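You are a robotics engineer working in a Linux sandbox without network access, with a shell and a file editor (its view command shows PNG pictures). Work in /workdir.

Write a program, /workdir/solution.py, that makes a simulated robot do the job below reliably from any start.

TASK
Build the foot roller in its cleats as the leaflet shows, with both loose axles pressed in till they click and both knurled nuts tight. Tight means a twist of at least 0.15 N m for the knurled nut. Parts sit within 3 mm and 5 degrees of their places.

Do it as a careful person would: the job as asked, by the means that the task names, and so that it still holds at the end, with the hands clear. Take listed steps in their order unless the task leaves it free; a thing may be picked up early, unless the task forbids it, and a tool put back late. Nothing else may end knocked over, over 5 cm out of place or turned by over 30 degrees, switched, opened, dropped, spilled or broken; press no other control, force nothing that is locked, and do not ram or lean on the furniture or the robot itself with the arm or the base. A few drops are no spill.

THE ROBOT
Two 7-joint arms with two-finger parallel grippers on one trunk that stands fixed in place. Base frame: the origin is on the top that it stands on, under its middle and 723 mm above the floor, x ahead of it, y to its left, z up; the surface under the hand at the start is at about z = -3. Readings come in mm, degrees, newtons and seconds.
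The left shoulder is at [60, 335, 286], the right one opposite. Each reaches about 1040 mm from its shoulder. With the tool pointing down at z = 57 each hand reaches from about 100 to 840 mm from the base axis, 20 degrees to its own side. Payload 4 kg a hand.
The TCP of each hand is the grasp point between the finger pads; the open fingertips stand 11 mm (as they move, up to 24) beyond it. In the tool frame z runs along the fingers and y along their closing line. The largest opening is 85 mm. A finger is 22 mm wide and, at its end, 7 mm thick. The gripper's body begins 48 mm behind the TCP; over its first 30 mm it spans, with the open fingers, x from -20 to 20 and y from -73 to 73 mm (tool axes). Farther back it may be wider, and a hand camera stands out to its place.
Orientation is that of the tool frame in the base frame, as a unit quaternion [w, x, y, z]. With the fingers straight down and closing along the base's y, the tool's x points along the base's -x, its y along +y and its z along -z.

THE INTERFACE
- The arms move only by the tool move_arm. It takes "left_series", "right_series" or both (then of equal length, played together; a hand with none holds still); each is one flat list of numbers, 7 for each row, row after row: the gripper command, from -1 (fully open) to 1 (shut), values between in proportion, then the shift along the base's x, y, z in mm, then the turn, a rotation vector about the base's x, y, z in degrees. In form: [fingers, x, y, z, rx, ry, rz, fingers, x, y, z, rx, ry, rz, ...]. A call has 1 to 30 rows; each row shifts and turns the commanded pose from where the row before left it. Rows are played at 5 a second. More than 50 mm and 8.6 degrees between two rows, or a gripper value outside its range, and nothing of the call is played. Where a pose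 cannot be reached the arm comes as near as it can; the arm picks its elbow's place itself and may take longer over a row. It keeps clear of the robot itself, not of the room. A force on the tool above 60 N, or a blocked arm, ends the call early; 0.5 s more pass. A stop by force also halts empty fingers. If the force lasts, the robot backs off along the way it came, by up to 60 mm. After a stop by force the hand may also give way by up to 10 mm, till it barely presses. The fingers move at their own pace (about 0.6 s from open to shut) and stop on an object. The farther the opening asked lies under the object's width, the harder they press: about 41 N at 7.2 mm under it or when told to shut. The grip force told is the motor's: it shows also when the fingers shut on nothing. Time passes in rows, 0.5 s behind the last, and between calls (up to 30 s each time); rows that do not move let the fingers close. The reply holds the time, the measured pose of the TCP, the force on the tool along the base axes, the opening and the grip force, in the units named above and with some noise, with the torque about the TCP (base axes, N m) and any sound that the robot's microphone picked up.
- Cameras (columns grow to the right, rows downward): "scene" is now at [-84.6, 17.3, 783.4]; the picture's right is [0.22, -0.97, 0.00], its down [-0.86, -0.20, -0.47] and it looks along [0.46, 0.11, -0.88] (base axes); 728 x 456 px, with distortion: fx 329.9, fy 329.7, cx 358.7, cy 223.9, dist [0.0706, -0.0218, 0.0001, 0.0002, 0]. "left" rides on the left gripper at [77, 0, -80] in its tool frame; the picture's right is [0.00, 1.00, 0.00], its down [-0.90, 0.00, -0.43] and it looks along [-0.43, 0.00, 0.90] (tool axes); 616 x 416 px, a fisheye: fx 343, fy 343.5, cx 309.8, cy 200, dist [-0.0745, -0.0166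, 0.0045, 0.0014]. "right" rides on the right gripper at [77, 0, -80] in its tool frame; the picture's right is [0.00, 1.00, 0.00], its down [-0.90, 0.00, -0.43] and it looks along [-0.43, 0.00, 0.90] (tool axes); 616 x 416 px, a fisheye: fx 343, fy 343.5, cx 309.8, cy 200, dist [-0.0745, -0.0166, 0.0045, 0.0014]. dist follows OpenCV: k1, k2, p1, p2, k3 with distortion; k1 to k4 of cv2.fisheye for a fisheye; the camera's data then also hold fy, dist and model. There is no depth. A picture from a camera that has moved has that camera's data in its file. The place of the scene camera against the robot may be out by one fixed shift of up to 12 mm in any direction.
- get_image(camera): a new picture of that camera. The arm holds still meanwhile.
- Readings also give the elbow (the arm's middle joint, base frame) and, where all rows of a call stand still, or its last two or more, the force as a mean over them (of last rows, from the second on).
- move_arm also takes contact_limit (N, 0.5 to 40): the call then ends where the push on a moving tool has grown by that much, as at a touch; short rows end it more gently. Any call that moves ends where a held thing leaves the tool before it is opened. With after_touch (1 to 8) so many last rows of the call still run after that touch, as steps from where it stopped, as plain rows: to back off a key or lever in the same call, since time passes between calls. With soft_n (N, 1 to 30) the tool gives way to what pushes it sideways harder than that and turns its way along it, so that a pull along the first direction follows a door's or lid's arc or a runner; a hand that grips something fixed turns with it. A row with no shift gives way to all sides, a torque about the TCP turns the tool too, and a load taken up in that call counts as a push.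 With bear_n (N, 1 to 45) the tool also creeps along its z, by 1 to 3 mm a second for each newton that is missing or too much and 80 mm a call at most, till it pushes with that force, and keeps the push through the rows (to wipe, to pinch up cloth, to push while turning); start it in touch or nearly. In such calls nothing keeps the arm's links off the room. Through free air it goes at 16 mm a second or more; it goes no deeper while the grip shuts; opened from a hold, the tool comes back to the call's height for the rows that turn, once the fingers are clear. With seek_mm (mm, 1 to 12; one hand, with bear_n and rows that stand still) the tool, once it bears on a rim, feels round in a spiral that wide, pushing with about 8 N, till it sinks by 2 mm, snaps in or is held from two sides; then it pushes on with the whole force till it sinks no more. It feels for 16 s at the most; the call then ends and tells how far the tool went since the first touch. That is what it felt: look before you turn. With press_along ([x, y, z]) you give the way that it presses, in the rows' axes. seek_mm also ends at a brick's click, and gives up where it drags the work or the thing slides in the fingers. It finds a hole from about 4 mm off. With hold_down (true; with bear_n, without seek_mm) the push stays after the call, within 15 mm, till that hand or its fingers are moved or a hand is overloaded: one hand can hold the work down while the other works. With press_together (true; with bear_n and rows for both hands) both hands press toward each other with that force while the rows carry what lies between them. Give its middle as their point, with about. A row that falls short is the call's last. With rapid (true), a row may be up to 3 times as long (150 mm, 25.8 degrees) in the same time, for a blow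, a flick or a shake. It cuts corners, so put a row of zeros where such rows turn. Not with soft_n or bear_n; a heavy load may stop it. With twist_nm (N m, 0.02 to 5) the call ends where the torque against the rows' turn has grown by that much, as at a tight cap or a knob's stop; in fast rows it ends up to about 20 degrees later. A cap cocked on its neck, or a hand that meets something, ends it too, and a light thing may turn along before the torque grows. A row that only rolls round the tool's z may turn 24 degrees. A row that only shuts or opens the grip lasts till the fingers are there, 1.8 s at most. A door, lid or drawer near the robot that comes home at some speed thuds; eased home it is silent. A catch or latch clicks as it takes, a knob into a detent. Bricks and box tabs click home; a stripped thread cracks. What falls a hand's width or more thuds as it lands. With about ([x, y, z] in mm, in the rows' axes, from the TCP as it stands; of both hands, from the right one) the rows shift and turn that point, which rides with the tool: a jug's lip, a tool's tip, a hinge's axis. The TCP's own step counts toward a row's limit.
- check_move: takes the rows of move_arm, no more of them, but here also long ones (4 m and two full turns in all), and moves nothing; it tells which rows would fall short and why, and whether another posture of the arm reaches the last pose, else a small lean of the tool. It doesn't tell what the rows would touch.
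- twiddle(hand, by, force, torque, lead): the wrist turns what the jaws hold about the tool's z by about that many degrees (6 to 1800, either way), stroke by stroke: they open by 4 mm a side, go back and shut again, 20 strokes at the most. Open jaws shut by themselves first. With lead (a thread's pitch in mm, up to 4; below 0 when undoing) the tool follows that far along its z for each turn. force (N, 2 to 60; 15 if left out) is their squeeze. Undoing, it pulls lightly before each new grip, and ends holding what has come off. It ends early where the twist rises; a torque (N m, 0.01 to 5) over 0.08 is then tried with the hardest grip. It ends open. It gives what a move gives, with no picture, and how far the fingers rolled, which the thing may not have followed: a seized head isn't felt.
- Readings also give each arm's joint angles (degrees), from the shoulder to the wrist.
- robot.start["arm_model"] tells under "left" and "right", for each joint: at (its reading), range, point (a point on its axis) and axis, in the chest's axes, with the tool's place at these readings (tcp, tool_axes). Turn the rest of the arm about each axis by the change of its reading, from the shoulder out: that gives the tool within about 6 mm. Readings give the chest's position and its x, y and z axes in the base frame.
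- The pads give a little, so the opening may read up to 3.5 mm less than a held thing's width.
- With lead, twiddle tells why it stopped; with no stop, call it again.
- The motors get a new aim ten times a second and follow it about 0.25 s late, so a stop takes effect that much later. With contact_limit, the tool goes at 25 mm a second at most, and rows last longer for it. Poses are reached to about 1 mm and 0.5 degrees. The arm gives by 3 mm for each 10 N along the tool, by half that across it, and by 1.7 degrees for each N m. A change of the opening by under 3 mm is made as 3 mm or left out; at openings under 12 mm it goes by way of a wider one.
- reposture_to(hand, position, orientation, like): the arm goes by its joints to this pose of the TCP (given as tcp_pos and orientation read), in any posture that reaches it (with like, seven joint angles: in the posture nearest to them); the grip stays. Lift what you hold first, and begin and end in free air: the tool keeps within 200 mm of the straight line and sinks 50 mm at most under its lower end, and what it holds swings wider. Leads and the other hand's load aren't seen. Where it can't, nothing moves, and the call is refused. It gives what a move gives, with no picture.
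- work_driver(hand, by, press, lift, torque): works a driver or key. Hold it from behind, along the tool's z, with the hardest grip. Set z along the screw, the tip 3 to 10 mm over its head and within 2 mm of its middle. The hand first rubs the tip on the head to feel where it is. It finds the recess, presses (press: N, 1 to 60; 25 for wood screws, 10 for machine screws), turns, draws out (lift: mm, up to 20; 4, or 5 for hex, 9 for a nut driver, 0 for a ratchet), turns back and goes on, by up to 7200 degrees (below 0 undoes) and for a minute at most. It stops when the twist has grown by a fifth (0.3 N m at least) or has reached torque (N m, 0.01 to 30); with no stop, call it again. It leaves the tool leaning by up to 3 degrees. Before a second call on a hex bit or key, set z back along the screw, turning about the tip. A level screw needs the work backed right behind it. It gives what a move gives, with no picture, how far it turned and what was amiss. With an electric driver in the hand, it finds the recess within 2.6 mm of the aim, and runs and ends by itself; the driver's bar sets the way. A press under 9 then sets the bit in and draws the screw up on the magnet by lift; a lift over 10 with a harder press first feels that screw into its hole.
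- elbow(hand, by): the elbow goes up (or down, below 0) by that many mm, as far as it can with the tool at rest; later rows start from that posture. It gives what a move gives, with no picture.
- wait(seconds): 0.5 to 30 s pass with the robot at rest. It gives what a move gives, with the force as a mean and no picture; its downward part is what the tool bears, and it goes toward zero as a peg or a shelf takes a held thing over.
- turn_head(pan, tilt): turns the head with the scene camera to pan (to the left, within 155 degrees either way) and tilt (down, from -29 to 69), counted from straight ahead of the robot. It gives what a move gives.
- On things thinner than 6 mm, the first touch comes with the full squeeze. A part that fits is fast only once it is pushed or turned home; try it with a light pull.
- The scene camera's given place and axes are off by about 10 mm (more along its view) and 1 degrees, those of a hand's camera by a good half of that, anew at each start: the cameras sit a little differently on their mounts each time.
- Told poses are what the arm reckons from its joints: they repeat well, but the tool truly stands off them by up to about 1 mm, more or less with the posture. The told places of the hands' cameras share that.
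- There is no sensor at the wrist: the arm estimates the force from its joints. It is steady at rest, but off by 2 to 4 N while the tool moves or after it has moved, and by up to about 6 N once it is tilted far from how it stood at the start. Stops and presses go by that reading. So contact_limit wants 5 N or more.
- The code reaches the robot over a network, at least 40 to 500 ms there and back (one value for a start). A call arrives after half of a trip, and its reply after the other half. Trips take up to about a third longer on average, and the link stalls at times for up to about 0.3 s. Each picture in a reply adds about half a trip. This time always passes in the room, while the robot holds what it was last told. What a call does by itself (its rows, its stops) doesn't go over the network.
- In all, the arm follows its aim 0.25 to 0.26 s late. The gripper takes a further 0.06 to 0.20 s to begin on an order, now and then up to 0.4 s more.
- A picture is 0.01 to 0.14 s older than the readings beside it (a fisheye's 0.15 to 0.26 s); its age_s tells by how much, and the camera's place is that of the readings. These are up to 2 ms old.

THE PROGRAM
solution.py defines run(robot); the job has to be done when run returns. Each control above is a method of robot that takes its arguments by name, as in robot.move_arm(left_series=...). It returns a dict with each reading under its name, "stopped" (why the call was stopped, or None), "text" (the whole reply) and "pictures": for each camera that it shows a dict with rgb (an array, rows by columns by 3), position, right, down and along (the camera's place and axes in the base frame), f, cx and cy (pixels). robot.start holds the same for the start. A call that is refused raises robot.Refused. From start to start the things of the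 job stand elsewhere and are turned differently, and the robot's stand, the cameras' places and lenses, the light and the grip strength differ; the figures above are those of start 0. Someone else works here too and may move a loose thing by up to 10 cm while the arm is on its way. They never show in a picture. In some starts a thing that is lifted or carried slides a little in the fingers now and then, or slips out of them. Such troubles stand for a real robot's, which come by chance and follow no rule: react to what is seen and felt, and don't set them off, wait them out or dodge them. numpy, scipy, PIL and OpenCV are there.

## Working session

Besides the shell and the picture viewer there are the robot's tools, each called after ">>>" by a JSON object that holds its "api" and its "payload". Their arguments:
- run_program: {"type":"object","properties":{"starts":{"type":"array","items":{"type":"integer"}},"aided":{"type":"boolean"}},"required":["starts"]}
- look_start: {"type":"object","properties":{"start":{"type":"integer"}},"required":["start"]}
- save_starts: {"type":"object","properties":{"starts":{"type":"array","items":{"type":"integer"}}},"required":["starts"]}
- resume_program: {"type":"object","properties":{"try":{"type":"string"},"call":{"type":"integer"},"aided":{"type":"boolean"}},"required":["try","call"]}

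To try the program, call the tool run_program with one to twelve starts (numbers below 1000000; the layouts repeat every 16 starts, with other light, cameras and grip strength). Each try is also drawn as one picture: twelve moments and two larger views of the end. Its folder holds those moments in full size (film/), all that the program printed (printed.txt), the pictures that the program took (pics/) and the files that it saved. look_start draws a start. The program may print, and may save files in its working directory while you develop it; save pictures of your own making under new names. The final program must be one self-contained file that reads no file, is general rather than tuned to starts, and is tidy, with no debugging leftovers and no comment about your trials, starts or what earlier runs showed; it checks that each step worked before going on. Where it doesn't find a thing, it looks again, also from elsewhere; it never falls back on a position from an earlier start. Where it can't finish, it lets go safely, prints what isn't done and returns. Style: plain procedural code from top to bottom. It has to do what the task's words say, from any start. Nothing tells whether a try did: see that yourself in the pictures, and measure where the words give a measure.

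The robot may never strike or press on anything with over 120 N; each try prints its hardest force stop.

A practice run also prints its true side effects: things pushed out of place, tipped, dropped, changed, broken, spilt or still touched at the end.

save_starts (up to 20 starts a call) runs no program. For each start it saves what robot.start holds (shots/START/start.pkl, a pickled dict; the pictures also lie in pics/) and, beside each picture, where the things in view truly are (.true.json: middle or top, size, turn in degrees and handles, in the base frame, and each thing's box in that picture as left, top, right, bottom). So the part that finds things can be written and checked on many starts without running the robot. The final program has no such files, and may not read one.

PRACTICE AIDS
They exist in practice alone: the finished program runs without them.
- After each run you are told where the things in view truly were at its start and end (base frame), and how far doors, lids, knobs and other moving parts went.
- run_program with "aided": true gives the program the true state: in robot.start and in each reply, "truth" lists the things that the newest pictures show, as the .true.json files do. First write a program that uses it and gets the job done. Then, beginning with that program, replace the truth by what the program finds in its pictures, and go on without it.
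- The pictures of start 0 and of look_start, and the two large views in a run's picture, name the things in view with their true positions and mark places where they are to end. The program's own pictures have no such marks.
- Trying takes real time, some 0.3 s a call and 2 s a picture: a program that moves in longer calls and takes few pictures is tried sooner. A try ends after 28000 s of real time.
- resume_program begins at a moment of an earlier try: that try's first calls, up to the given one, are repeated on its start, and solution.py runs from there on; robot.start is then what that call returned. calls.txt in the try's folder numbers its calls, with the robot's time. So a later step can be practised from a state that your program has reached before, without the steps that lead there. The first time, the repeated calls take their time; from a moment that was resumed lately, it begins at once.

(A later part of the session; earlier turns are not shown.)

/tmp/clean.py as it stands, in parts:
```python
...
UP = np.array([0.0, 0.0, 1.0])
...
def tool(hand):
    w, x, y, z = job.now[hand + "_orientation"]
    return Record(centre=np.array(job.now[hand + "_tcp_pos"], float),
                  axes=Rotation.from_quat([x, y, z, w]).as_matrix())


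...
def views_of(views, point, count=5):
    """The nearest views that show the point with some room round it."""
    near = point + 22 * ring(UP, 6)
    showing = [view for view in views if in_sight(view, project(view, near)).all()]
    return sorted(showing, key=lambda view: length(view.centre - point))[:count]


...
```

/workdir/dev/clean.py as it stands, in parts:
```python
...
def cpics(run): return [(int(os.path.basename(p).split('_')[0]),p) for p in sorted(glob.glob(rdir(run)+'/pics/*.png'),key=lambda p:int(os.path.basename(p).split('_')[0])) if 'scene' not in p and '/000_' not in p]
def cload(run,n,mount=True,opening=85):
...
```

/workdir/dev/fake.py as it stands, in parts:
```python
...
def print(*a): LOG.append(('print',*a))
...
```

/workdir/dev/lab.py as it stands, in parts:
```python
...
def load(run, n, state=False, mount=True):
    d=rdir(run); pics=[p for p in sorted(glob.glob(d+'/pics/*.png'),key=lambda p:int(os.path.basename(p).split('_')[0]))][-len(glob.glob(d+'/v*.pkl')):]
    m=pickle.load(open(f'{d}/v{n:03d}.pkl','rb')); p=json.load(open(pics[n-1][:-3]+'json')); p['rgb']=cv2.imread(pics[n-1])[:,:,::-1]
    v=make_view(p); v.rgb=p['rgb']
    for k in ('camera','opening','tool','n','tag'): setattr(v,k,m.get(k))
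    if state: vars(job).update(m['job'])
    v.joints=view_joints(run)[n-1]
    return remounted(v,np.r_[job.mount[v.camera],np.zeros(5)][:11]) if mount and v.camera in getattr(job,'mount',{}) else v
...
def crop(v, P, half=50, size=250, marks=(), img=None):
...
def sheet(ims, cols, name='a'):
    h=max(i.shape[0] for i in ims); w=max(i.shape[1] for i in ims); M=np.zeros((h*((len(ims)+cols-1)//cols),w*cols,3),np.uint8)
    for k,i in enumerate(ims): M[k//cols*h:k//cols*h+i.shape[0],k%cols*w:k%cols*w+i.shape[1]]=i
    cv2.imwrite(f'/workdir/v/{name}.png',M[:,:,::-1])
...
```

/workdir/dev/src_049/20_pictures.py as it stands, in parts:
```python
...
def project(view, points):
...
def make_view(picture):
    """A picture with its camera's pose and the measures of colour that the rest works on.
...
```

View /workdir/v/a.png

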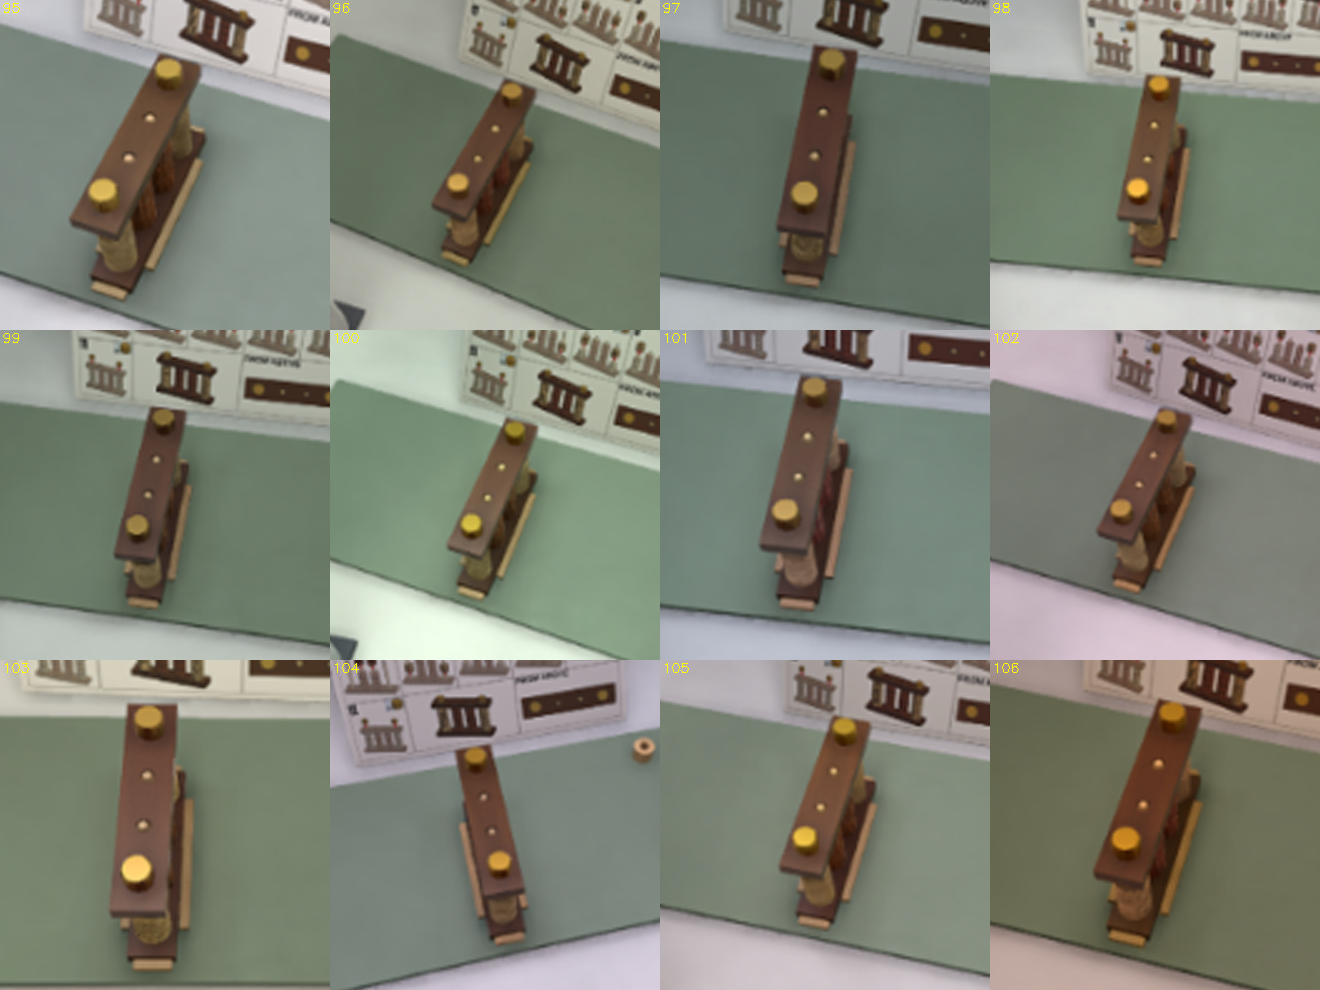

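View /workdir/v/b.png

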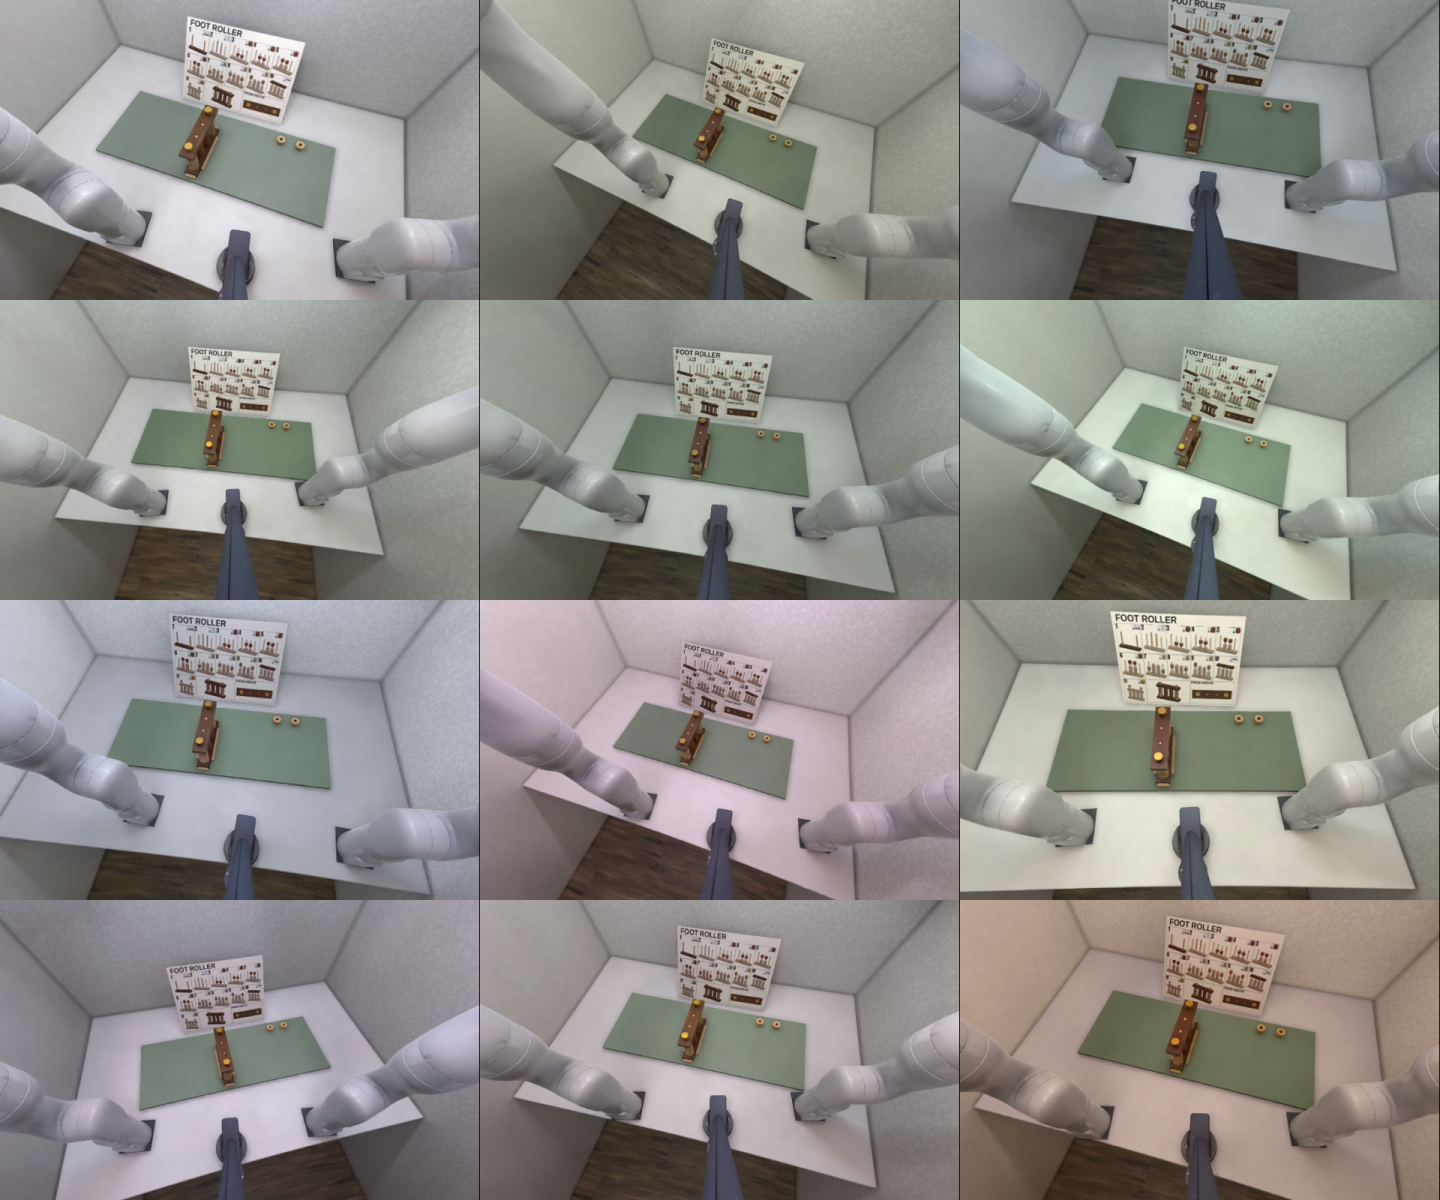

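```bash
cd /workdir; cat > /tmp/a.py <<'E'
exec(open('/workdir/dev/clean.py').read())
ims=[]
for s in (95,97,102,103):
    run=f'049_start{s}'; P=cpics(run); Z=[json.load(open(f[:-3]+'json'))['position'][2] for n,f in P]
    i=next(i for i in range(25,len(P)) if Z[i]>330 and Z[i+1]>330)
    h=cload(run,P[i-1][0],mount=False); spot=h.tool.centre-62*UP
    V=[cload(run,P[j][0],mount=False) for j in range(i,i+12)]; B=[cload(run,P[j][0],mount=False) for j in (*range(6,12),*range(18,24))]
    print(s,P[i-1][0],spot)
    ims+=[crop(views_of(B,spot)[0],spot,110,300,[([spot],(255,0,255))]),crop(h,[308,208],208,300),crop(views_of(V,spot)[0],spot,110,300,[([spot],(255,0,255))])]
sheet(ims,6)
E
python3 /tmp/a.py
```

```text
95 149 [422.49 362.54  29.31]
97 426 [273.05 175.89  31.36]
102 146 [337.15 260.56  36.38]
103 223 [325.87 454.13  21.9 ]
```

View /workdir/v/a.png

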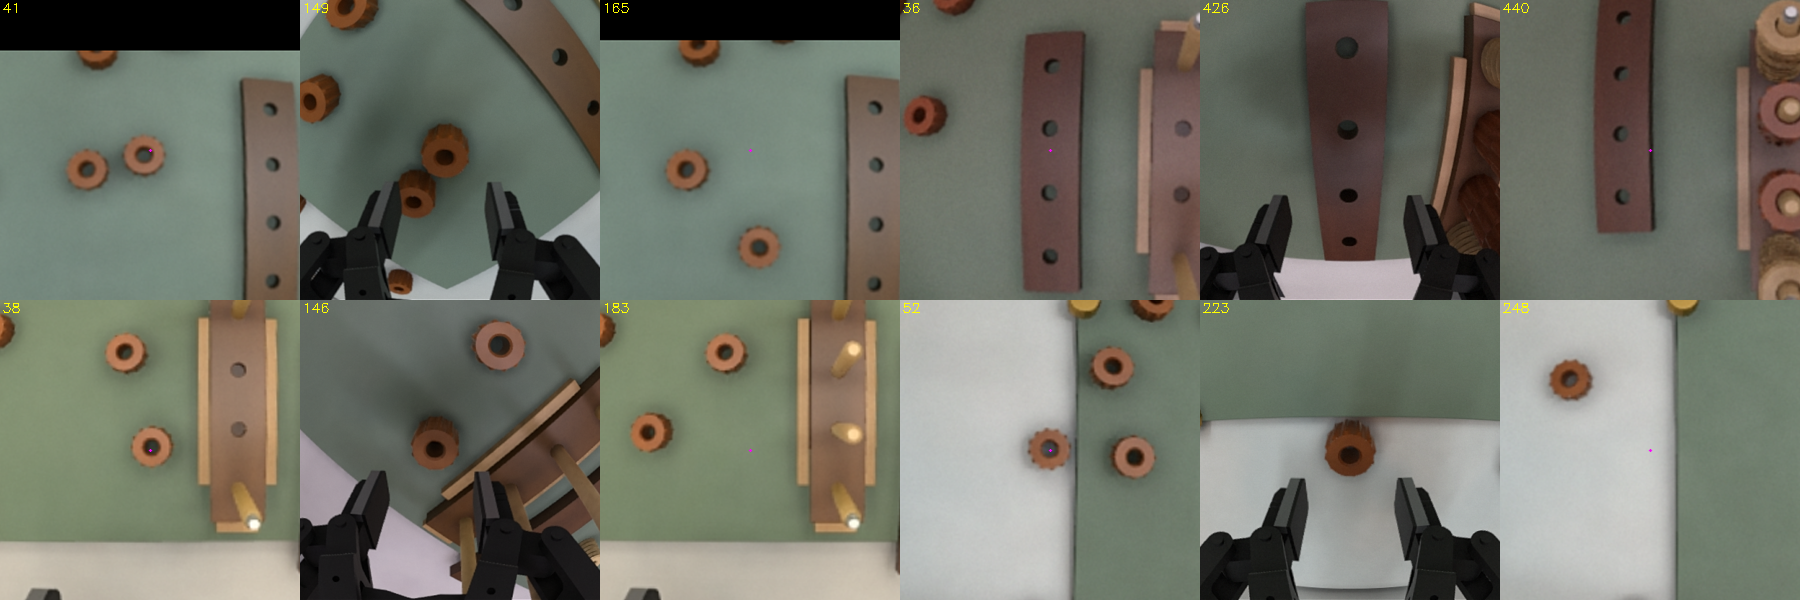

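>>> {"api": "run_program", "payload": {"starts": [107,108,109,110,111,112,113,114,123,124,125,126]}}

```text
start 107: the program ran to its end; ended at 1363 s after 663 calls; force stops 0; side effects: none; picture: runs/051_start107/film.png
truly, at the start (base frame, mm): fluted roller middle [317.0, 466.0, 20.0], turned -64.0 degrees; fluted roller middle [180.0, 533.0, 20.0], turned -82.0 degrees; fluted roller middle [190.0, 465.0, 20.0], turned -82.0 degrees; fluted roller middle [415.0, 512.0, 20.0], turned 64.0 degrees; fluted roller middle [319.0, 536.0, 20.0], turned -5.0 degrees; fluted roller middle [196.0, 687.0, 10.0], turned -164.0 degrees; fluted roller middle [262.0, 633.0, 20.0], turned -17.0 degrees; fluted roller middle [429.0, 596.0, 13.0], turned 105.0 degrees; grooved roller middle [224.0, -4.0, 25.0], turned -157.0 degrees; grooved roller middle [287.0, 184.0, 25.0], turned 77.0 degrees; grooved roller middle [219.0, 75.0, 25.0], turned 96.0 degrees; grooved roller middle [224.0, 197.0, 25.0], turned 111.0 degrees; grooved roller middle [347.0, 77.0, 25.0], turned -180.0 degrees; grooved roller middle [450.0, -143.0, 25.0], turned 22.0 degrees; drilled cheek middle [256.0, 385.0, 15.0], turned 8.0 degrees; wooden axle middle [445.0, 42.0, 74.0], turned -82.0 degrees
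truly, at the end (base frame, mm): fluted roller middle [296.0, 288.0, 36.0], turned -64.0 degrees; fluted roller middle [246.0, 280.0, 62.0], turned -170.0 degrees; fluted roller middle [246.0, 280.0, 36.0], turned -139.0 degrees; fluted roller middle [296.0, 288.0, 89.0], turned 64.0 degrees; fluted roller middle [296.0, 288.0, 62.0], turned -1.0 degrees; fluted roller middle [245.0, 280.0, 115.0], turned -136.0 degrees; fluted roller middle [295.0, 288.0, 115.0], turned -18.0 degrees; fluted roller middle [245.0, 280.0, 89.0], turned -64.0 degrees; grooved roller middle [346.0, 294.0, 111.0], turned -165.0 degrees; grooved roller middle [346.0, 294.0, 40.0], turned 80.0 degrees; grooved roller middle [346.0, 294.0, 75.0], turned 94.0 degrees; grooved roller middle [194.0, 273.0, 40.0], turned 170.0 degrees; grooved roller middle [194.0, 273.0, 75.0], turned -171.0 degrees; grooved roller middle [195.0, 272.0, 111.0], turned 22.0 degrees; drilled cheek middle [271.0, 283.0, 136.0], turned 8.0 degrees; wooden axle middle [296.0, 287.0, 78.0], turned -82.0 degrees
The foot roller is built.

start 108: the program ran to its end; ended at 1141 s after 493 calls; force stops 0; side effects: none; picture: runs/051_start108/film.png
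truly, at the start (base frame, mm): fluted roller middle [478.0, 416.0, 24.0], turned 66.0 degrees; fluted roller middle [240.0, 521.0, 11.0], turned -28.0 degrees; fluted roller middle [338.0, 529.0, 11.0], turned 157.0 degrees; fluted roller middle [345.0, 416.0, 24.0], turned -116.0 degrees; fluted roller middle [207.0, 86.0, 24.0], turned -1.0 degrees; fluted roller middle [371.0, 339.0, 24.0], turned 176.0 degrees; fluted roller middle [408.0, 484.0, 24.0], turned -161.0 degrees; fluted roller middle [392.0, 54.0, 24.0], turned -82.0 degrees; grooved roller middle [172.0, -2.0, 15.0], turned 95.0 degrees; grooved roller middle [152.0, -270.0, 14.0], turned -88.0 degrees; grooved roller middle [226.0, 11.0, 28.0], turned -92.0 degrees; grooved roller middle [399.0, -331.0, 15.0], turned 155.0 degrees; grooved roller middle [337.0, -204.0, 28.0], turned 15.0 degrees; grooved roller middle [279.0, -350.0, 14.0], turned 17.0 degrees; drilled cheek middle [317.0, 239.0, 19.0], turned -1.0 degrees; wooden axle middle [444.0, -115.0, 76.0], turned -91.0 degrees
truly, at the end (base frame, mm): fluted roller middle [341.0, 140.0, 89.0], turned 65.0 degrees; fluted roller middle [341.0, 139.0, 115.0], turned 46.0 degrees; fluted roller middle [291.0, 140.0, 115.0], turned -144.0 degrees; fluted roller middle [292.0, 141.0, 64.0], turned -109.0 degrees; fluted roller middle [291.0, 141.0, 39.0], turned 65.0 degrees; fluted roller middle [341.0, 140.0, 64.0], turned -177.0 degrees; fluted roller middle [291.0, 141.0, 89.0], turned -161.0 degrees; fluted roller middle [340.0, 140.0, 39.0], turned -44.0 degrees; grooved roller middle [243.0, 141.0, 43.0], turned 101.0 degrees; grooved roller middle [389.0, 138.0, 110.0], turned 53.0 degrees; grooved roller middle [389.0, 139.0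, 43.0], turned -94.0 degrees; grooved roller middle [243.0, 142.0, 77.0], turned -109.0 degrees; grooved roller middle [389.0, 138.0, 77.0], turned 14.0 degrees; drilled cheek middle [316.0, 140.0, 135.0], turned -1.0 degrees; wooden axle middle [340.0, 140.0, 80.0], turned -61.0 degrees; knurled nut middle [389.0, 139.0, 152.0], turned 147.0 degrees
The foot roller is built.

start 109: the program ran to its end; ended at 1280 s after 531 calls; force stops 0; side effects: none; picture: runs/051_start109/film.png
truly, at the start (base frame, mm): fluted roller middle [258.0, 646.0, 13.0], turned 35.0 degrees; fluted roller middle [414.0, 645.0, 13.0], turned -41.0 degrees; fluted roller middle [244.0, 437.0, 26.0], turned -87.0 degrees; fluted roller middle [326.0, 661.0, 16.0], turned 3.0 degrees; fluted roller middle [316.0, 425.0, 26.0], turned -5.0 degrees; fluted roller middle [464.0, 462.0, 26.0], turned -103.0 degrees; fluted roller middle [494.0, 529.0, 19.0], turned 78.0 degrees; fluted roller middle [470.0, 588.0, 26.0], turned 39.0 degrees; grooved roller middle [225.0, -29.0, 31.0], turned 124.0 degrees; grooved roller middle [246.0, -147.0, 31.0], turned -53.0 degrees; grooved roller middle [170.0, 47.0, 17.0], turned -51.0 degrees; grooved roller middle [313.0, 178.0, 31.0], turned 62.0 degrees; grooved roller middle [356.0, 67.0, 31.0], turned 106.0 degrees; grooved roller middle [392.0, 152.0, 31.0], turned 27.0 degrees; drilled cheek middle [380.0, 482.0, 21.0], turned -80.0 degrees; wooden axle middle [460.0, -2.0, 80.0], turned -87.0 degrees
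truly, at the end (base frame, mm): fluted roller middle [282.0, 250.0, 68.0], turned 110.0 degrees; fluted roller middle [333.0, 253.0, 94.0], turned -131.0 degrees; fluted roller middle [283.0, 251.0, 94.0], turned -87.0 degrees; fluted roller middle [283.0, 251.0, 120.0], turned -9.0 degrees; fluted roller middle [334.0, 253.0, 42.0], turned -1.0 degrees; fluted roller middle [283.0, 250.0, 42.0], turned -105.0 degrees; fluted roller middle [333.0, 252.0, 68.0], turned 36.0 degrees; grooved roller middle [233.0, 247.0, 116.0], turned -53.0 degrees; grooved roller middle [233.0, 247.0, 81.0], turned -52.0 degrees; grooved roller middle [383.0, 255.0, 46.0], turned 147.0 degrees; grooved roller middle [384.0, 256.0, 81.0], turned 111.0 degrees; grooved roller middle [233.0, 247.0, 46.0], turned 28.0 degrees; drilled cheek middle [308.0, 252.0, 141.0], turned 3.0 degrees; knurled nut middle [233.0, 248.0, 159.0], turned 13.0 degrees; knurled nut middle [384.0, 255.0, 159.0], turned -15.0 degrees
The foot roller is built.

start 110: the program ran to its end; ended at 1971 s after 901 calls; force stops 0; side effects: none; picture: runs/051_start110/film.png
truly, at the start (base frame, mm): fluted roller middle [498.0, 266.0, 27.0], turned -122.0 degrees; fluted roller middle [368.0, 327.0, 27.0], turned -80.0 degrees; fluted roller middle [243.0, 411.0, 20.0], turned 132.0 degrees; fluted roller middle [507.0, 373.0, 27.0], turned 58.0 degrees; fluted roller middle [364.0, 206.0, 27.0], turned 116.0 degrees; fluted roller middle [386.0, 386.0, 27.0], turned 50.0 degrees; fluted roller middle [449.0, 338.0, 27.0], turned -94.0 degrees; fluted roller middle [442.0, 188.0, 27.0], turned 15.0 degrees; grooved roller middle [224.0, -246.0, 31.0], turned -13.0 degrees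; grooved roller middle [200.0, -93.0, 31.0], turned 85.0 degrees; grooved roller middle [204.0, -374.0, 31.0], turned -156.0 degrees; grooved roller middle [369.0, -421.0, 31.0], turned 90.0 degrees; grooved roller middle [386.0, -165.0, 31.0], turned -97.0 degrees; grooved roller middle [435.0, -504.0, 17.0], turned 2.0 degrees; drilled cheek middle [340.0, 116.0, 21.0], turned -4.0 degrees; wooden axle middle [456.0, -264.0, 82.0], turned -94.0 degrees
truly, at the end (base frame, mm): fluted roller middle [360.0, 10.0, 69.0], turned -117.0 degrees; fluted roller middle [308.0, 14.0, 69.0], turned -73.0 degrees; fluted roller middle [308.0, 14.0, 123.0], turned -81.0 degrees; fluted roller middle [359.0, 10.0, 43.0], turned 110.0 degrees; fluted roller middle [308.0, 14.0, 96.0], turned 50.0 degrees; fluted roller middle [360.0, 10.0, 96.0], turned -94.0 degrees; fluted roller middle [308.0, 13.0, 43.0], turned 14.0 degrees; grooved roller middle [411.0, 6.0, 83.0], turned -10.0 degrees; grooved roller middle [411.0, 6.0, 47.0], turned 83.0 degrees; grooved roller middle [257.0, 17.0, 83.0], turned 90.0 degrees; grooved roller middle [256.0, 17.0, 47.0], turned -101.0 degrees; grooved roller middle [256.0, 17.0, 118.0], turned -106.0 degrees; drilled cheek middle [334.0, 12.0, 144.0], turned -4.0 degrees; wooden axle middle [308.0, 14.0, 86.0], turned 161.0 degrees; wooden axle middle [360.0, 10.0, 86.0], turned -94.0 degrees; knurled nut middle [257.0, 18.0, 163.0], turned -77.0 degrees
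Mishap: the axle did not click in
Mishap: the right arm was stopped (stopped (right hand): the held thing left the tool; the commanded pose is now the measured one)
Mishap: the left hand was stopped (stopped in row 4 (left hand): the held thing left the tool; the commanded pose is now the measured one)
The foot roller is built.

start 111: the program ran to its end; ended at 1134 s after 512 calls; force stops 0; side effects: none; picture: runs/051_start111/film.png
truly, at the start (base frame, mm): fluted roller middle [364.0, 564.0, 4.0], turned -10.0 degrees; fluted roller middle [530.0, 520.0, 4.0], turned 7.0 degrees; fluted roller middle [534.0, 307.0, 17.0], turned 82.0 degrees; fluted roller middle [615.0, 467.0, 10.0], turned 60.0 degrees; fluted roller middle [421.0, 408.0, 17.0], turned -102.0 degrees; fluted roller middle [423.0, 362.0, 17.0], turned 170.0 degrees; fluted roller middle [603.0, 409.0, 4.0], turned -161.0 degrees; fluted roller middle [527.0, 379.0, 17.0], turned 119.0 degrees; grooved roller middle [213.0, -98.0, 21.0], turned -42.0 degrees; grooved roller middle [201.0, 3.0, 21.0], turned -20.0 degrees; grooved roller middle [202.0, -237.0, 21.0], turned 36.0 degrees; grooved roller middle [345.0, 15.0, 21.0], turned -52.0 degrees; grooved roller middle [349.0, -255.0, 21.0], turned 84.0 degrees; grooved roller middle [252.0, -271.0, 21.0], turned -89.0 degrees; drilled cheek middle [373.0, 264.0, 12.0], turned -12.0 degrees; wooden axle middle [431.0, -109.0, 69.0], turned -102.0 degrees
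truly, at the end (base frame, mm): fluted roller middle [329.0, 172.0, 83.0], turned 96.0 degrees; fluted roller middle [329.0, 172.0, 32.0], turned 85.0 degrees; fluted roller middle [378.0, 162.0, 57.0], turned -102.0 degrees; fluted roller middle [377.0, 161.0, 32.0], turned -153.0 degrees; fluted roller middle [378.0, 161.0, 83.0], turned -159.0 degrees; fluted roller middle [329.0, 171.0, 57.0], turned 120.0 degrees; grooved roller middle [425.0, 151.0, 70.0], turned -50.0 degrees; grooved roller middle [281.0, 182.0, 36.0], turned -8.0 degrees; grooved roller middle [425.0, 151.0, 104.0], turned 35.0 degrees; grooved roller middle [425.0, 151.0, 36.0], turned -38.0 degrees; grooved roller middle [281.0, 181.0, 70.0], turned 114.0 degrees; drilled cheek middle [353.0, 166.0, 128.0], turned -12.0 degrees; wooden axle middle [377.0, 162.0, 73.0], turned -72.0 degrees; knurled nut middle [425.0, 151.0, 146.0], turned 12.0 degrees; knurled nut middle [281.0, 182.0, 146.0], turned -122.0 degrees
The foot roller is built.

start 112: the program ran to its end; ended at 1495 s after 642 calls; force stops 0; side effects: none; picture: runs/051_start112/film.png
truly, at the start (base frame, mm): fluted roller middle [307.0, 573.0, 9.0], turned -11.0 degrees; fluted roller middle [299.0, 437.0, 23.0], turned -97.0 degrees; fluted roller middle [362.0, 350.0, 23.0], turned 83.0 degrees; fluted roller middle [246.0, 573.0, 15.0], turned -180.0 degrees; fluted roller middle [386.0, 491.0, 23.0], turned -152.0 degrees; fluted roller middle [509.0, 508.0, 23.0], turned -157.0 degrees; fluted roller middle [563.0, 361.0, 13.0], turned -96.0 degrees; fluted roller middle [472.0, 367.0, 23.0], turned 41.0 degrees; grooved roller middle [183.0, 53.0, 27.0], turned 60.0 degrees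; grooved roller middle [280.0, -31.0, 27.0], turned 73.0 degrees; grooved roller middle [198.0, -120.0, 27.0], turned -109.0 degrees; grooved roller middle [256.0, 99.0, 27.0], turned 16.0 degrees; grooved roller middle [184.0, -311.0, 13.0], turned -18.0 degrees; grooved roller middle [354.0, -308.0, 20.0], turned -145.0 degrees; drilled cheek middle [334.0, 279.0, 18.0], turned -7.0 degrees; wooden axle middle [426.0, -94.0, 76.0], turned -97.0 degrees
truly, at the end (base frame, mm): fluted roller middle [296.0, 182.0, 90.0], turned 68.0 degrees; fluted roller middle [346.0, 176.0, 64.0], turned -97.0 degrees; fluted roller middle [346.0, 176.0, 38.0], turned 83.0 degrees; fluted roller middle [296.0, 182.0, 64.0], turned -148.0 degrees; fluted roller middle [346.0, 175.0, 90.0], turned -157.0 degrees; fluted roller middle [297.0, 182.0, 38.0], turned 35.0 degrees; grooved roller middle [247.0, 188.0, 42.0], turned 71.0 degrees; grooved roller middle [396.0, 170.0, 77.0], turned 65.0 degrees; grooved roller middle [247.0, 189.0, 77.0], turned -118.0 degrees; grooved roller middle [395.0, 170.0, 42.0], turned -11.0 degrees; grooved roller middle [396.0, 170.0, 111.0], turned 64.0 degrees; drilled cheek middle [321.0, 179.0, 136.0], turned -7.0 degrees; knurled nut middle [396.0, 170.0, 154.0], turned -46.0 degrees; knurled nut middle [247.0, 188.0, 154.0], turned -170.0 degrees
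The foot roller is built.

start 113: the program ran to its end; ended at 1293 s after 624 calls; force stops 0; side effects: none; picture: runs/051_start113/film.png
truly, at the start (base frame, mm): fluted roller middle [314.0, 356.0, 26.0], turned -112.0 degrees; fluted roller middle [163.0, 486.0, 16.0], turned 173.0 degrees; fluted roller middle [383.0, 449.0, 26.0], turned -102.0 degrees; fluted roller middle [315.0, 430.0, 26.0], turned 38.0 degrees; fluted roller middle [444.0, 350.0, 26.0], turned -139.0 degrees; fluted roller middle [319.0, 292.0, 26.0], turned 87.0 degrees; fluted roller middle [432.0, 272.0, 26.0], turned 52.0 degrees; fluted roller middle [372.0, 378.0, 26.0], turned -100.0 degrees; grooved roller middle [265.0, -213.0, 31.0], turned -170.0 degrees; grooved roller middle [197.0, -53.0, 31.0], turned -39.0 degrees; grooved roller middle [169.0, -297.0, 31.0], turned 12.0 degrees; grooved roller middle [227.0, -447.0, 16.0], turned -172.0 degrees; grooved roller middle [384.0, -387.0, 31.0], turned 97.0 degrees; grooved roller middle [294.0, -321.0, 31.0], turned 37.0 degrees; drilled cheek middle [273.0, 176.0, 21.0], turned -1.0 degrees; wooden axle middle [409.0, -200.0, 81.0], turned -91.0 degrees
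truly, at the end (base frame, mm): fluted roller middle [297.0, 71.0, 123.0], turned -110.0 degrees; fluted roller middle [245.0, 72.0, 123.0], turned -37.0 degrees; fluted roller middle [245.0, 72.0, 96.0], turned -109.0 degrees; fluted roller middle [297.0, 71.0, 96.0], turned 36.0 degrees; fluted roller middle [245.0, 72.0, 69.0], turned -144.0 degrees; fluted roller middle [298.0, 71.0, 42.0], turned 108.0 degrees; fluted roller middle [246.0, 72.0, 42.0], turned 48.0 degrees; fluted roller middle [298.0, 71.0, 69.0], turned -108.0 degrees; grooved roller middle [193.0, 73.0, 47.0], turned 179.0 degrees; grooved roller middle [349.0, 70.0, 47.0], turned -30.0 degrees; grooved roller middle [349.0, 69.0, 118.0], turned -19.0 degrees; grooved roller middle [194.0, 73.0, 118.0], turned -108.0 degrees; grooved roller middle [194.0, 72.0, 83.0], turned 102.0 degrees; grooved roller middle [350.0, 70.0, 83.0], turned 32.0 degrees; drilled cheek middle [272.0, 71.0, 144.0], turned -1.0 degrees; wooden axle middle [297.0, 71.0, 86.0], turned -91.0 degrees
Mishap: the fingers did not get the fluted
The foot roller is built.

start 114: the program ran to its end; ended at 1164 s after 555 calls; force stops 0; side effects: none; picture: runs/051_start114/film.png
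truly, at the start (base frame, mm): fluted roller middle [314.0, 451.0, 19.0], turned 123.0 degrees; fluted roller middle [389.0, 380.0, 19.0], turned 131.0 degrees; fluted roller middle [253.0, 5.0, 19.0], turned 120.0 degrees; fluted roller middle [515.0, 364.0, 19.0], turned -12.0 degrees; fluted roller middle [475.0, 464.0, 9.0], turned 176.0 degrees; fluted roller middle [504.0, 225.0, 19.0], turned -93.0 degrees; fluted roller middle [439.0, 231.0, 19.0], turned 94.0 degrees; fluted roller middle [345.0, -26.0, 19.0], turned 1.0 degrees; grooved roller middle [145.0, -257.0, 24.0], turned -151.0 degrees; grooved roller middle [136.0, -20.0, 9.0], turned 95.0 degrees; grooved roller middle [169.0, -109.0, 24.0], turned 67.0 degrees; grooved roller middle [307.0, -333.0, 24.0], turned 99.0 degrees; grooved roller middle [304.0, -217.0, 24.0], turned 9.0 degrees; grooved roller middle [286.0, -397.0, 24.0], turned -159.0 degrees; drilled cheek middle [338.0, 174.0, 14.0], turned -9.0 degrees; wooden axle middle [415.0, -217.0, 74.0], turned -99.0 degrees
truly, at the end (base frame, mm): fluted roller middle [346.0, 66.0, 35.0], turned 175.0 degrees; fluted roller middle [296.0, 75.0, 89.0], turned -7.0 degrees; fluted roller middle [295.0, 75.0, 62.0], turned -88.0 degrees; fluted roller middle [295.0, 75.0, 35.0], turned -1.0 degrees; grooved roller middle [397.0, 57.0, 111.0], turned -151.0 degrees; grooved roller middle [245.0, 84.0, 75.0], turned -90.0 degrees; grooved roller middle [396.0, 58.0, 40.0], turned 60.0 degrees; grooved roller middle [396.0, 57.0, 75.0], turned 100.0 degrees; grooved roller middle [245.0, 84.0, 40.0], turned 18.0 degrees; grooved roller middle [243.0, 83.0, 111.0], turned -128.0 degrees; drilled cheek middle [320.0, 71.0, 137.0],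 turned -10.0 degrees; knurled nut middle [397.0, 57.0, 156.0], turned -53.0 degrees; knurled nut middle [244.0, 84.0, 156.0], turned -39.0 degrees
The foot roller is built.

start 123: the program ran to its end; ended at 1233 s after 632 calls; force stops 0; side effects: none; picture: runs/051_start123/film.png
truly, at the start (base frame, mm): fluted roller middle [317.0, 466.0, 20.0], turned -64.0 degrees; fluted roller middle [180.0, 533.0, 20.0], turned -82.0 degrees; fluted roller middle [190.0, 465.0, 20.0], turned -82.0 degrees; fluted roller middle [415.0, 512.0, 20.0], turned 64.0 degrees; fluted roller middle [319.0, 536.0, 20.0], turned -5.0 degrees; fluted roller middle [197.0, 687.0, 10.0], turned -164.0 degrees; fluted roller middle [262.0, 633.0, 20.0], turned -17.0 degrees; fluted roller middle [430.0, 595.0, 13.0], turned 105.0 degrees; grooved roller middle [224.0, -4.0, 25.0], turned -157.0 degrees; grooved roller middle [287.0, 184.0, 25.0], turned 77.0 degrees; grooved roller middle [219.0, 75.0, 25.0], turned 96.0 degrees; grooved roller middle [224.0, 197.0, 25.0], turned 111.0 degrees; grooved roller middle [347.0, 77.0, 25.0], turned -180.0 degrees; grooved roller middle [450.0, -143.0, 25.0], turned 22.0 degrees; drilled cheek middle [256.0, 385.0, 15.0], turned 8.0 degrees; wooden axle middle [445.0, 42.0, 74.0], turned -82.0 degrees
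truly, at the end (base frame, mm): fluted roller middle [296.0, 287.0, 36.0], turned -64.0 degrees; fluted roller middle [246.0, 280.0, 62.0], turned -171.0 degrees; fluted roller middle [245.0, 279.0, 36.0], turned -135.0 degrees; fluted roller middle [296.0, 287.0, 89.0], turned 65.0 degrees; fluted roller middle [296.0, 287.0, 62.0], turned -5.0 degrees; fluted roller middle [245.0, 280.0, 115.0], turned -135.0 degrees; fluted roller middle [245.0, 280.0, 89.0], turned -106.0 degrees; grooved roller middle [347.0, 294.0, 111.0], turned -158.0 degrees; grooved roller middle [347.0, 294.0, 40.0], turned 81.0 degrees; grooved roller middle [346.0, 294.0, 75.0], turned 95.0 degrees; grooved roller middle [195.0, 272.0, 40.0], turned -172.0 degrees; grooved roller middle [195.0, 273.0, 75.0], turned -178.0 degrees; grooved roller middle [195.0, 273.0, 111.0], turned 22.0 degrees; drilled cheek middle [271.0, 283.0, 136.0], turned 8.0 degrees; wooden axle middle [245.0, 280.0, 78.0], turned -65.0 degrees; knurled nut middle [346.0, 294.0, 154.0], turned -65.0 degrees
The foot roller is built.

start 124: the program ran to its end; ended at 1216 s after 592 calls; force stops 0; side effects: none; picture: runs/051_start124/film.png
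truly, at the start (base frame, mm): fluted roller middle [478.0, 416.0, 24.0], turned 66.0 degrees; fluted roller middle [240.0, 521.0, 11.0], turned -28.0 degrees; fluted roller middle [338.0, 529.0, 11.0], turned 157.0 degrees; fluted roller middle [345.0, 416.0, 24.0], turned -116.0 degrees; fluted roller middle [207.0, 86.0, 24.0], turned -1.0 degrees; fluted roller middle [371.0, 339.0, 24.0], turned 176.0 degrees; fluted roller middle [408.0, 484.0, 24.0], turned -161.0 degrees; fluted roller middle [392.0, 54.0, 24.0], turned -82.0 degrees; grooved roller middle [172.0, -2.0, 15.0], turned 95.0 degrees; grooved roller middle [150.0, -271.0, 14.0], turned -89.0 degrees; grooved roller middle [226.0, 11.0, 28.0], turned -92.0 degrees; grooved roller middle [399.0, -331.0, 15.0], turned 155.0 degrees; grooved roller middle [337.0, -204.0, 28.0], turned 15.0 degrees; grooved roller middle [279.0, -353.0, 14.0], turned 16.0 degrees; drilled cheek middle [317.0, 239.0, 19.0], turned -1.0 degrees; wooden axle middle [444.0, -115.0, 76.0], turned -91.0 degrees
truly, at the end (base frame, mm): fluted roller middle [341.0, 140.0, 89.0], turned 70.0 degrees; fluted roller middle [341.0, 140.0, 115.0], turned 47.0 degrees; fluted roller middle [293.0, 141.0, 115.0], turned 96.0 degrees; fluted roller middle [292.0, 141.0, 64.0], turned -117.0 degrees; fluted roller middle [292.0, 141.0, 39.0], turned 63.0 degrees; fluted roller middle [341.0, 140.0, 64.0], turned -179.0 degrees; fluted roller middle [292.0, 141.0, 89.0], turned -162.0 degrees; fluted roller middle [341.0, 140.0, 39.0], turned -101.0 degrees; grooved roller middle [243.0, 142.0, 43.0], turned 99.0 degrees; grooved roller middle [389.0, 139.0, 110.0], turned 144.0 degrees; grooved roller middle [389.0, 138.0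, 43.0], turned -94.0 degrees; grooved roller middle [243.0, 142.0, 77.0], turned -109.0 degrees; grooved roller middle [389.0, 139.0, 77.0], turned 14.0 degrees; drilled cheek middle [316.0, 140.0, 135.0], turned -1.0 degrees; wooden axle middle [341.0, 140.0, 80.0], turned -120.0 degrees; knurled nut middle [390.0, 139.0, 152.0], turned 147.0 degrees
Mishap: the right arm was stopped (stopped (right hand): the held thing left the tool; the commanded pose is now the measured one)
The foot roller is built.

start 125: the program ran to its end; ended at 1267 s after 624 calls; force stops 0; side effects: none; picture: runs/051_start125/film.png
truly, at the start (base frame, mm): fluted roller middle [259.0, 633.0, 20.0], turned 31.0 degrees; fluted roller middle [414.0, 645.0, 13.0], turned -41.0 degrees; fluted roller middle [244.0, 437.0, 26.0], turned -87.0 degrees; fluted roller middle [326.0, 663.0, 16.0], turned 3.0 degrees; fluted roller middle [316.0, 425.0, 26.0], turned -5.0 degrees; fluted roller middle [464.0, 462.0, 26.0], turned -103.0 degrees; fluted roller middle [496.0, 530.0, 19.0], turned 77.0 degrees; fluted roller middle [470.0, 588.0, 26.0], turned 39.0 degrees; grooved roller middle [225.0, -29.0, 31.0], turned 124.0 degrees; grooved roller middle [246.0, -147.0, 31.0], turned -53.0 degrees; grooved roller middle [170.0, 47.0, 17.0], turned -51.0 degrees; grooved roller middle [313.0, 178.0, 31.0], turned 62.0 degrees; grooved roller middle [356.0, 67.0, 31.0], turned 106.0 degrees; grooved roller middle [392.0, 152.0, 31.0], turned 27.0 degrees; drilled cheek middle [380.0, 482.0, 21.0], turned -80.0 degrees; wooden axle middle [460.0, -2.0, 80.0], turned -87.0 degrees
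truly, at the end (base frame, mm): fluted roller middle [334.0, 253.0, 68.0], turned 35.0 degrees; fluted roller middle [284.0, 250.0, 68.0], turned -24.0 degrees; fluted roller middle [334.0, 253.0, 42.0], turned -107.0 degrees; fluted roller middle [284.0, 250.0, 94.0], turned -45.0 degrees; fluted roller middle [284.0, 250.0, 42.0], turned 39.0 degrees; grooved roller middle [233.0, 248.0, 116.0], turned -54.0 degrees; grooved roller middle [233.0, 248.0, 81.0], turned -52.0 degrees; grooved roller middle [385.0, 256.0, 46.0], turned 152.0 degrees; grooved roller middle [384.0, 255.0, 81.0], turned 111.0 degrees; grooved roller middle [233.0, 248.0, 46.0], turned 34.0 degrees; drilled cheek middle [309.0, 251.0, 141.0], turned 3.0 degrees; knurled nut middle [233.0, 248.0, 159.0], turned 160.0 degrees; knurled nut middle [384.0, 255.0, 159.0], turned -15.0 degrees
Mishap: the fingers did not get the fluted
The foot roller is built.

start 126: the program ran to its end; ended at 1335 s after 640 calls; force stops 0; side effects: none; picture: runs/051_start126/film.png
truly, at the start (base frame, mm): fluted roller middle [498.0, 266.0, 27.0], turned -122.0 degrees; fluted roller middle [368.0, 327.0, 27.0], turned -80.0 degrees; fluted roller middle [244.0, 413.0, 20.0], turned 139.0 degrees; fluted roller middle [507.0, 373.0, 27.0], turned 58.0 degrees; fluted roller middle [364.0, 206.0, 27.0], turned 116.0 degrees; fluted roller middle [386.0, 386.0, 27.0], turned 50.0 degrees; fluted roller middle [449.0, 338.0, 27.0], turned -94.0 degrees; fluted roller middle [442.0, 188.0, 27.0], turned 15.0 degrees; grooved roller middle [224.0, -246.0, 31.0], turned -13.0 degrees; grooved roller middle [200.0, -93.0, 31.0], turned 85.0 degrees; grooved roller middle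 [204.0, -374.0, 31.0], turned -156.0 degrees; grooved roller middle [369.0, -421.0, 31.0], turned 90.0 degrees; grooved roller middle [386.0, -165.0, 31.0], turned -97.0 degrees; grooved roller middle [422.0, -502.0, 17.0], turned 1.0 degrees; drilled cheek middle [340.0, 116.0, 21.0], turned -4.0 degrees; wooden axle middle [456.0, -264.0, 82.0], turned -94.0 degrees
truly, at the end (base frame, mm): fluted roller middle [360.0, 10.0, 69.0], turned -114.0 degrees; fluted roller middle [309.0, 14.0, 69.0], turned -72.0 degrees; fluted roller middle [308.0, 14.0, 123.0], turned -74.0 degrees; fluted roller middle [361.0, 9.0, 43.0], turned 113.0 degrees; fluted roller middle [308.0, 14.0, 96.0], turned 50.0 degrees; fluted roller middle [360.0, 11.0, 96.0], turned -93.0 degrees; fluted roller middle [309.0, 13.0, 43.0], turned 15.0 degrees; grooved roller middle [411.0, 6.0, 83.0], turned -5.0 degrees; grooved roller middle [411.0, 6.0, 47.0], turned 84.0 degrees; grooved roller middle [257.0, 17.0, 83.0], turned 95.0 degrees; grooved roller middle [257.0, 17.0, 47.0], turned -98.0 degrees; grooved roller middle [257.0, 17.0, 119.0], turned 179.0 degrees; drilled cheek middle [334.0, 11.0, 144.0], turned -4.0 degrees; wooden axle middle [360.0, 10.0, 86.0], turned -94.0 degrees; wooden axle middle [309.0, 14.0, 86.0], turned -94.0 degrees; knurled nut middle [257.0, 17.0, 163.0], turned -106.0 degrees
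Mishap: the left hand was stopped (stopped in row 4 (left hand): the held thing left the tool; the commanded pose is now the measured one)
The foot roller is built.
```

>>> {"api": "save_starts", "payload": {"starts": [107,108,109,110,111,112,113,114,123,124,125,126]}}

```text
shots/107: start.pkl, pics/000_scene.true.json, pics/000_right.true.json, pics/000_left.true.json
shots/108: start.pkl, pics/000_scene.true.json, pics/000_right.true.json, pics/000_left.true.json
shots/109: start.pkl, pics/000_scene.true.json, pics/000_right.true.json, pics/000_left.true.json
shots/110: start.pkl, pics/000_scene.true.json, pics/000_right.true.json, pics/000_left.true.json
shots/111: start.pkl, pics/000_scene.true.json, pics/000_right.true.json, pics/000_left.true.json
shots/112: start.pkl, pics/000_scene.true.json, pics/000_right.true.json, pics/000_left.true.json
shots/113: start.pkl, pics/000_scene.true.json, pics/000_right.true.json, pics/000_left.true.json
shots/114: start.pkl, pics/000_scene.true.json, pics/000_right.true.json, pics/000_left.true.json
shots/123: start.pkl, pics/000_scene.true.json, pics/000_right.true.json, pics/000_left.true.json
shots/124: start.pkl, pics/000_scene.true.json, pics/000_right.true.json, pics/000_left.true.json
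shots/125: start.pkl, pics/000_scene.true.json, pics/000_right.true.json, pics/000_left.true.json
shots/126: start.pkl, pics/000_scene.true.json, pics/000_right.true.json, pics/000_left.true.json
```

```bash
cd /workdir; cat > /tmp/a.py <<'E'
exec(open('/workdir/dev/lab.py').read())
C={107:(271,283,136),108:(316,140,135),109:(308,252,141),110:(334,12,144),111:(353,166,128),112:(321,179,136),113:(272,71,144),114:(320,71,137),123:(271,283,136),124:(316,140,135),125:(309,251,141),126:(334,11,144)}
ims=[];full=[]
for s,c in C.items():
    v=make_view(pickle.load(open(f'/workdir/shots/{s}/start.pkl','rb'))['pictures']['scene']); v.n=s
    im=cv2.imread(sorted(glob.glob(f'/workdir/runs/051_start{s}/film/*'))[-1])[:,:,::-1]
    k=im.shape[1]/728; p=project(v,np.array(c,float)-40*UP)*k
    ims.append(np.hstack([crop(v,p,70*k,240,img=im)[:,40:200],cv2.resize(np.ascontiguousarray(im),(384,240),interpolation=cv2.INTER_AREA)]))
sheet(ims,3)
E
python3 /tmp/a.py; sed -n 84,175p runs/051_start110/calls.txt | awk '{printf "%s:%s:%s ", $1,$2,substr($4,1,3)}'
```

```text
84:171.5:rep 85:172.6:mov 86:172.8:get 87:174.2:mov 88:177.7:mov 89:179.2:mov 90:180.7:mov 91:185.7:rep 92:188.2:rep 93:190.6:mov 94:193.7:mov 95:194.6:mov 96:195.5:mov 97:198.0:mov 98:215.3:mov 99:216.2:mov 100:219.4:mov 101:220.7:mov 102:221.6:mov 103:222.5:mov 104:225.0:mov 105:242.3:mov 106:243.2:mov 107:246.6:mov 108:247.9:mov 109:248.8:mov 110:249.7:mov 111:250.6:mov 112:251.5:mov 113:255.8:rep 114:258.1:rep 115:259.0:mov 116:261.9:mov 117:263.2:mov 118:274.3:mov 119:275.6:mov 120:277.1:mov 121:278.4:mov 122:280.4:mov 123:281.3:mov 124:281.5:get 125:283.5:mov 126:284.4:mov 127:284.7:get 128:287.5:rep 129:288.4:mov 130:288.6:get 131:290.7:mov 132:291.6:mov 133:291.8:get 134:294.9:rep 135:295.8:mov 136:296.1:get 137:298.1:mov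 138:299.0:mov 139:299.3:get 140:302.4:rep 141:304.2:rep 142:307.9:rep 143:309.4:rep 144:310.3:mov 145:310.5:get 146:312.6:mov 147:313.5:mov 148:313.7:get 149:315.7:mov 150:316.6:mov 151:316.8:get 152:318.9:mov 153:319.8:mov 154:320.0:get 155:323.2:rep 156:324.1:mov 157:324.3:get 158:326.3:mov 159:327.2:mov 160:327.4:get 161:344.6:mov 162:347.9:rep 163:349.4:rep 164:352.1:rep 165:353.8:rep 166:354.9:mov 167:355.1:get 168:356.6:mov 169:360.1:mov 170:361.6:mov 171:363.1:mov 172:368.2:rep 173:370.7:rep 174:373.2:mov 175:376.5:mov 
```

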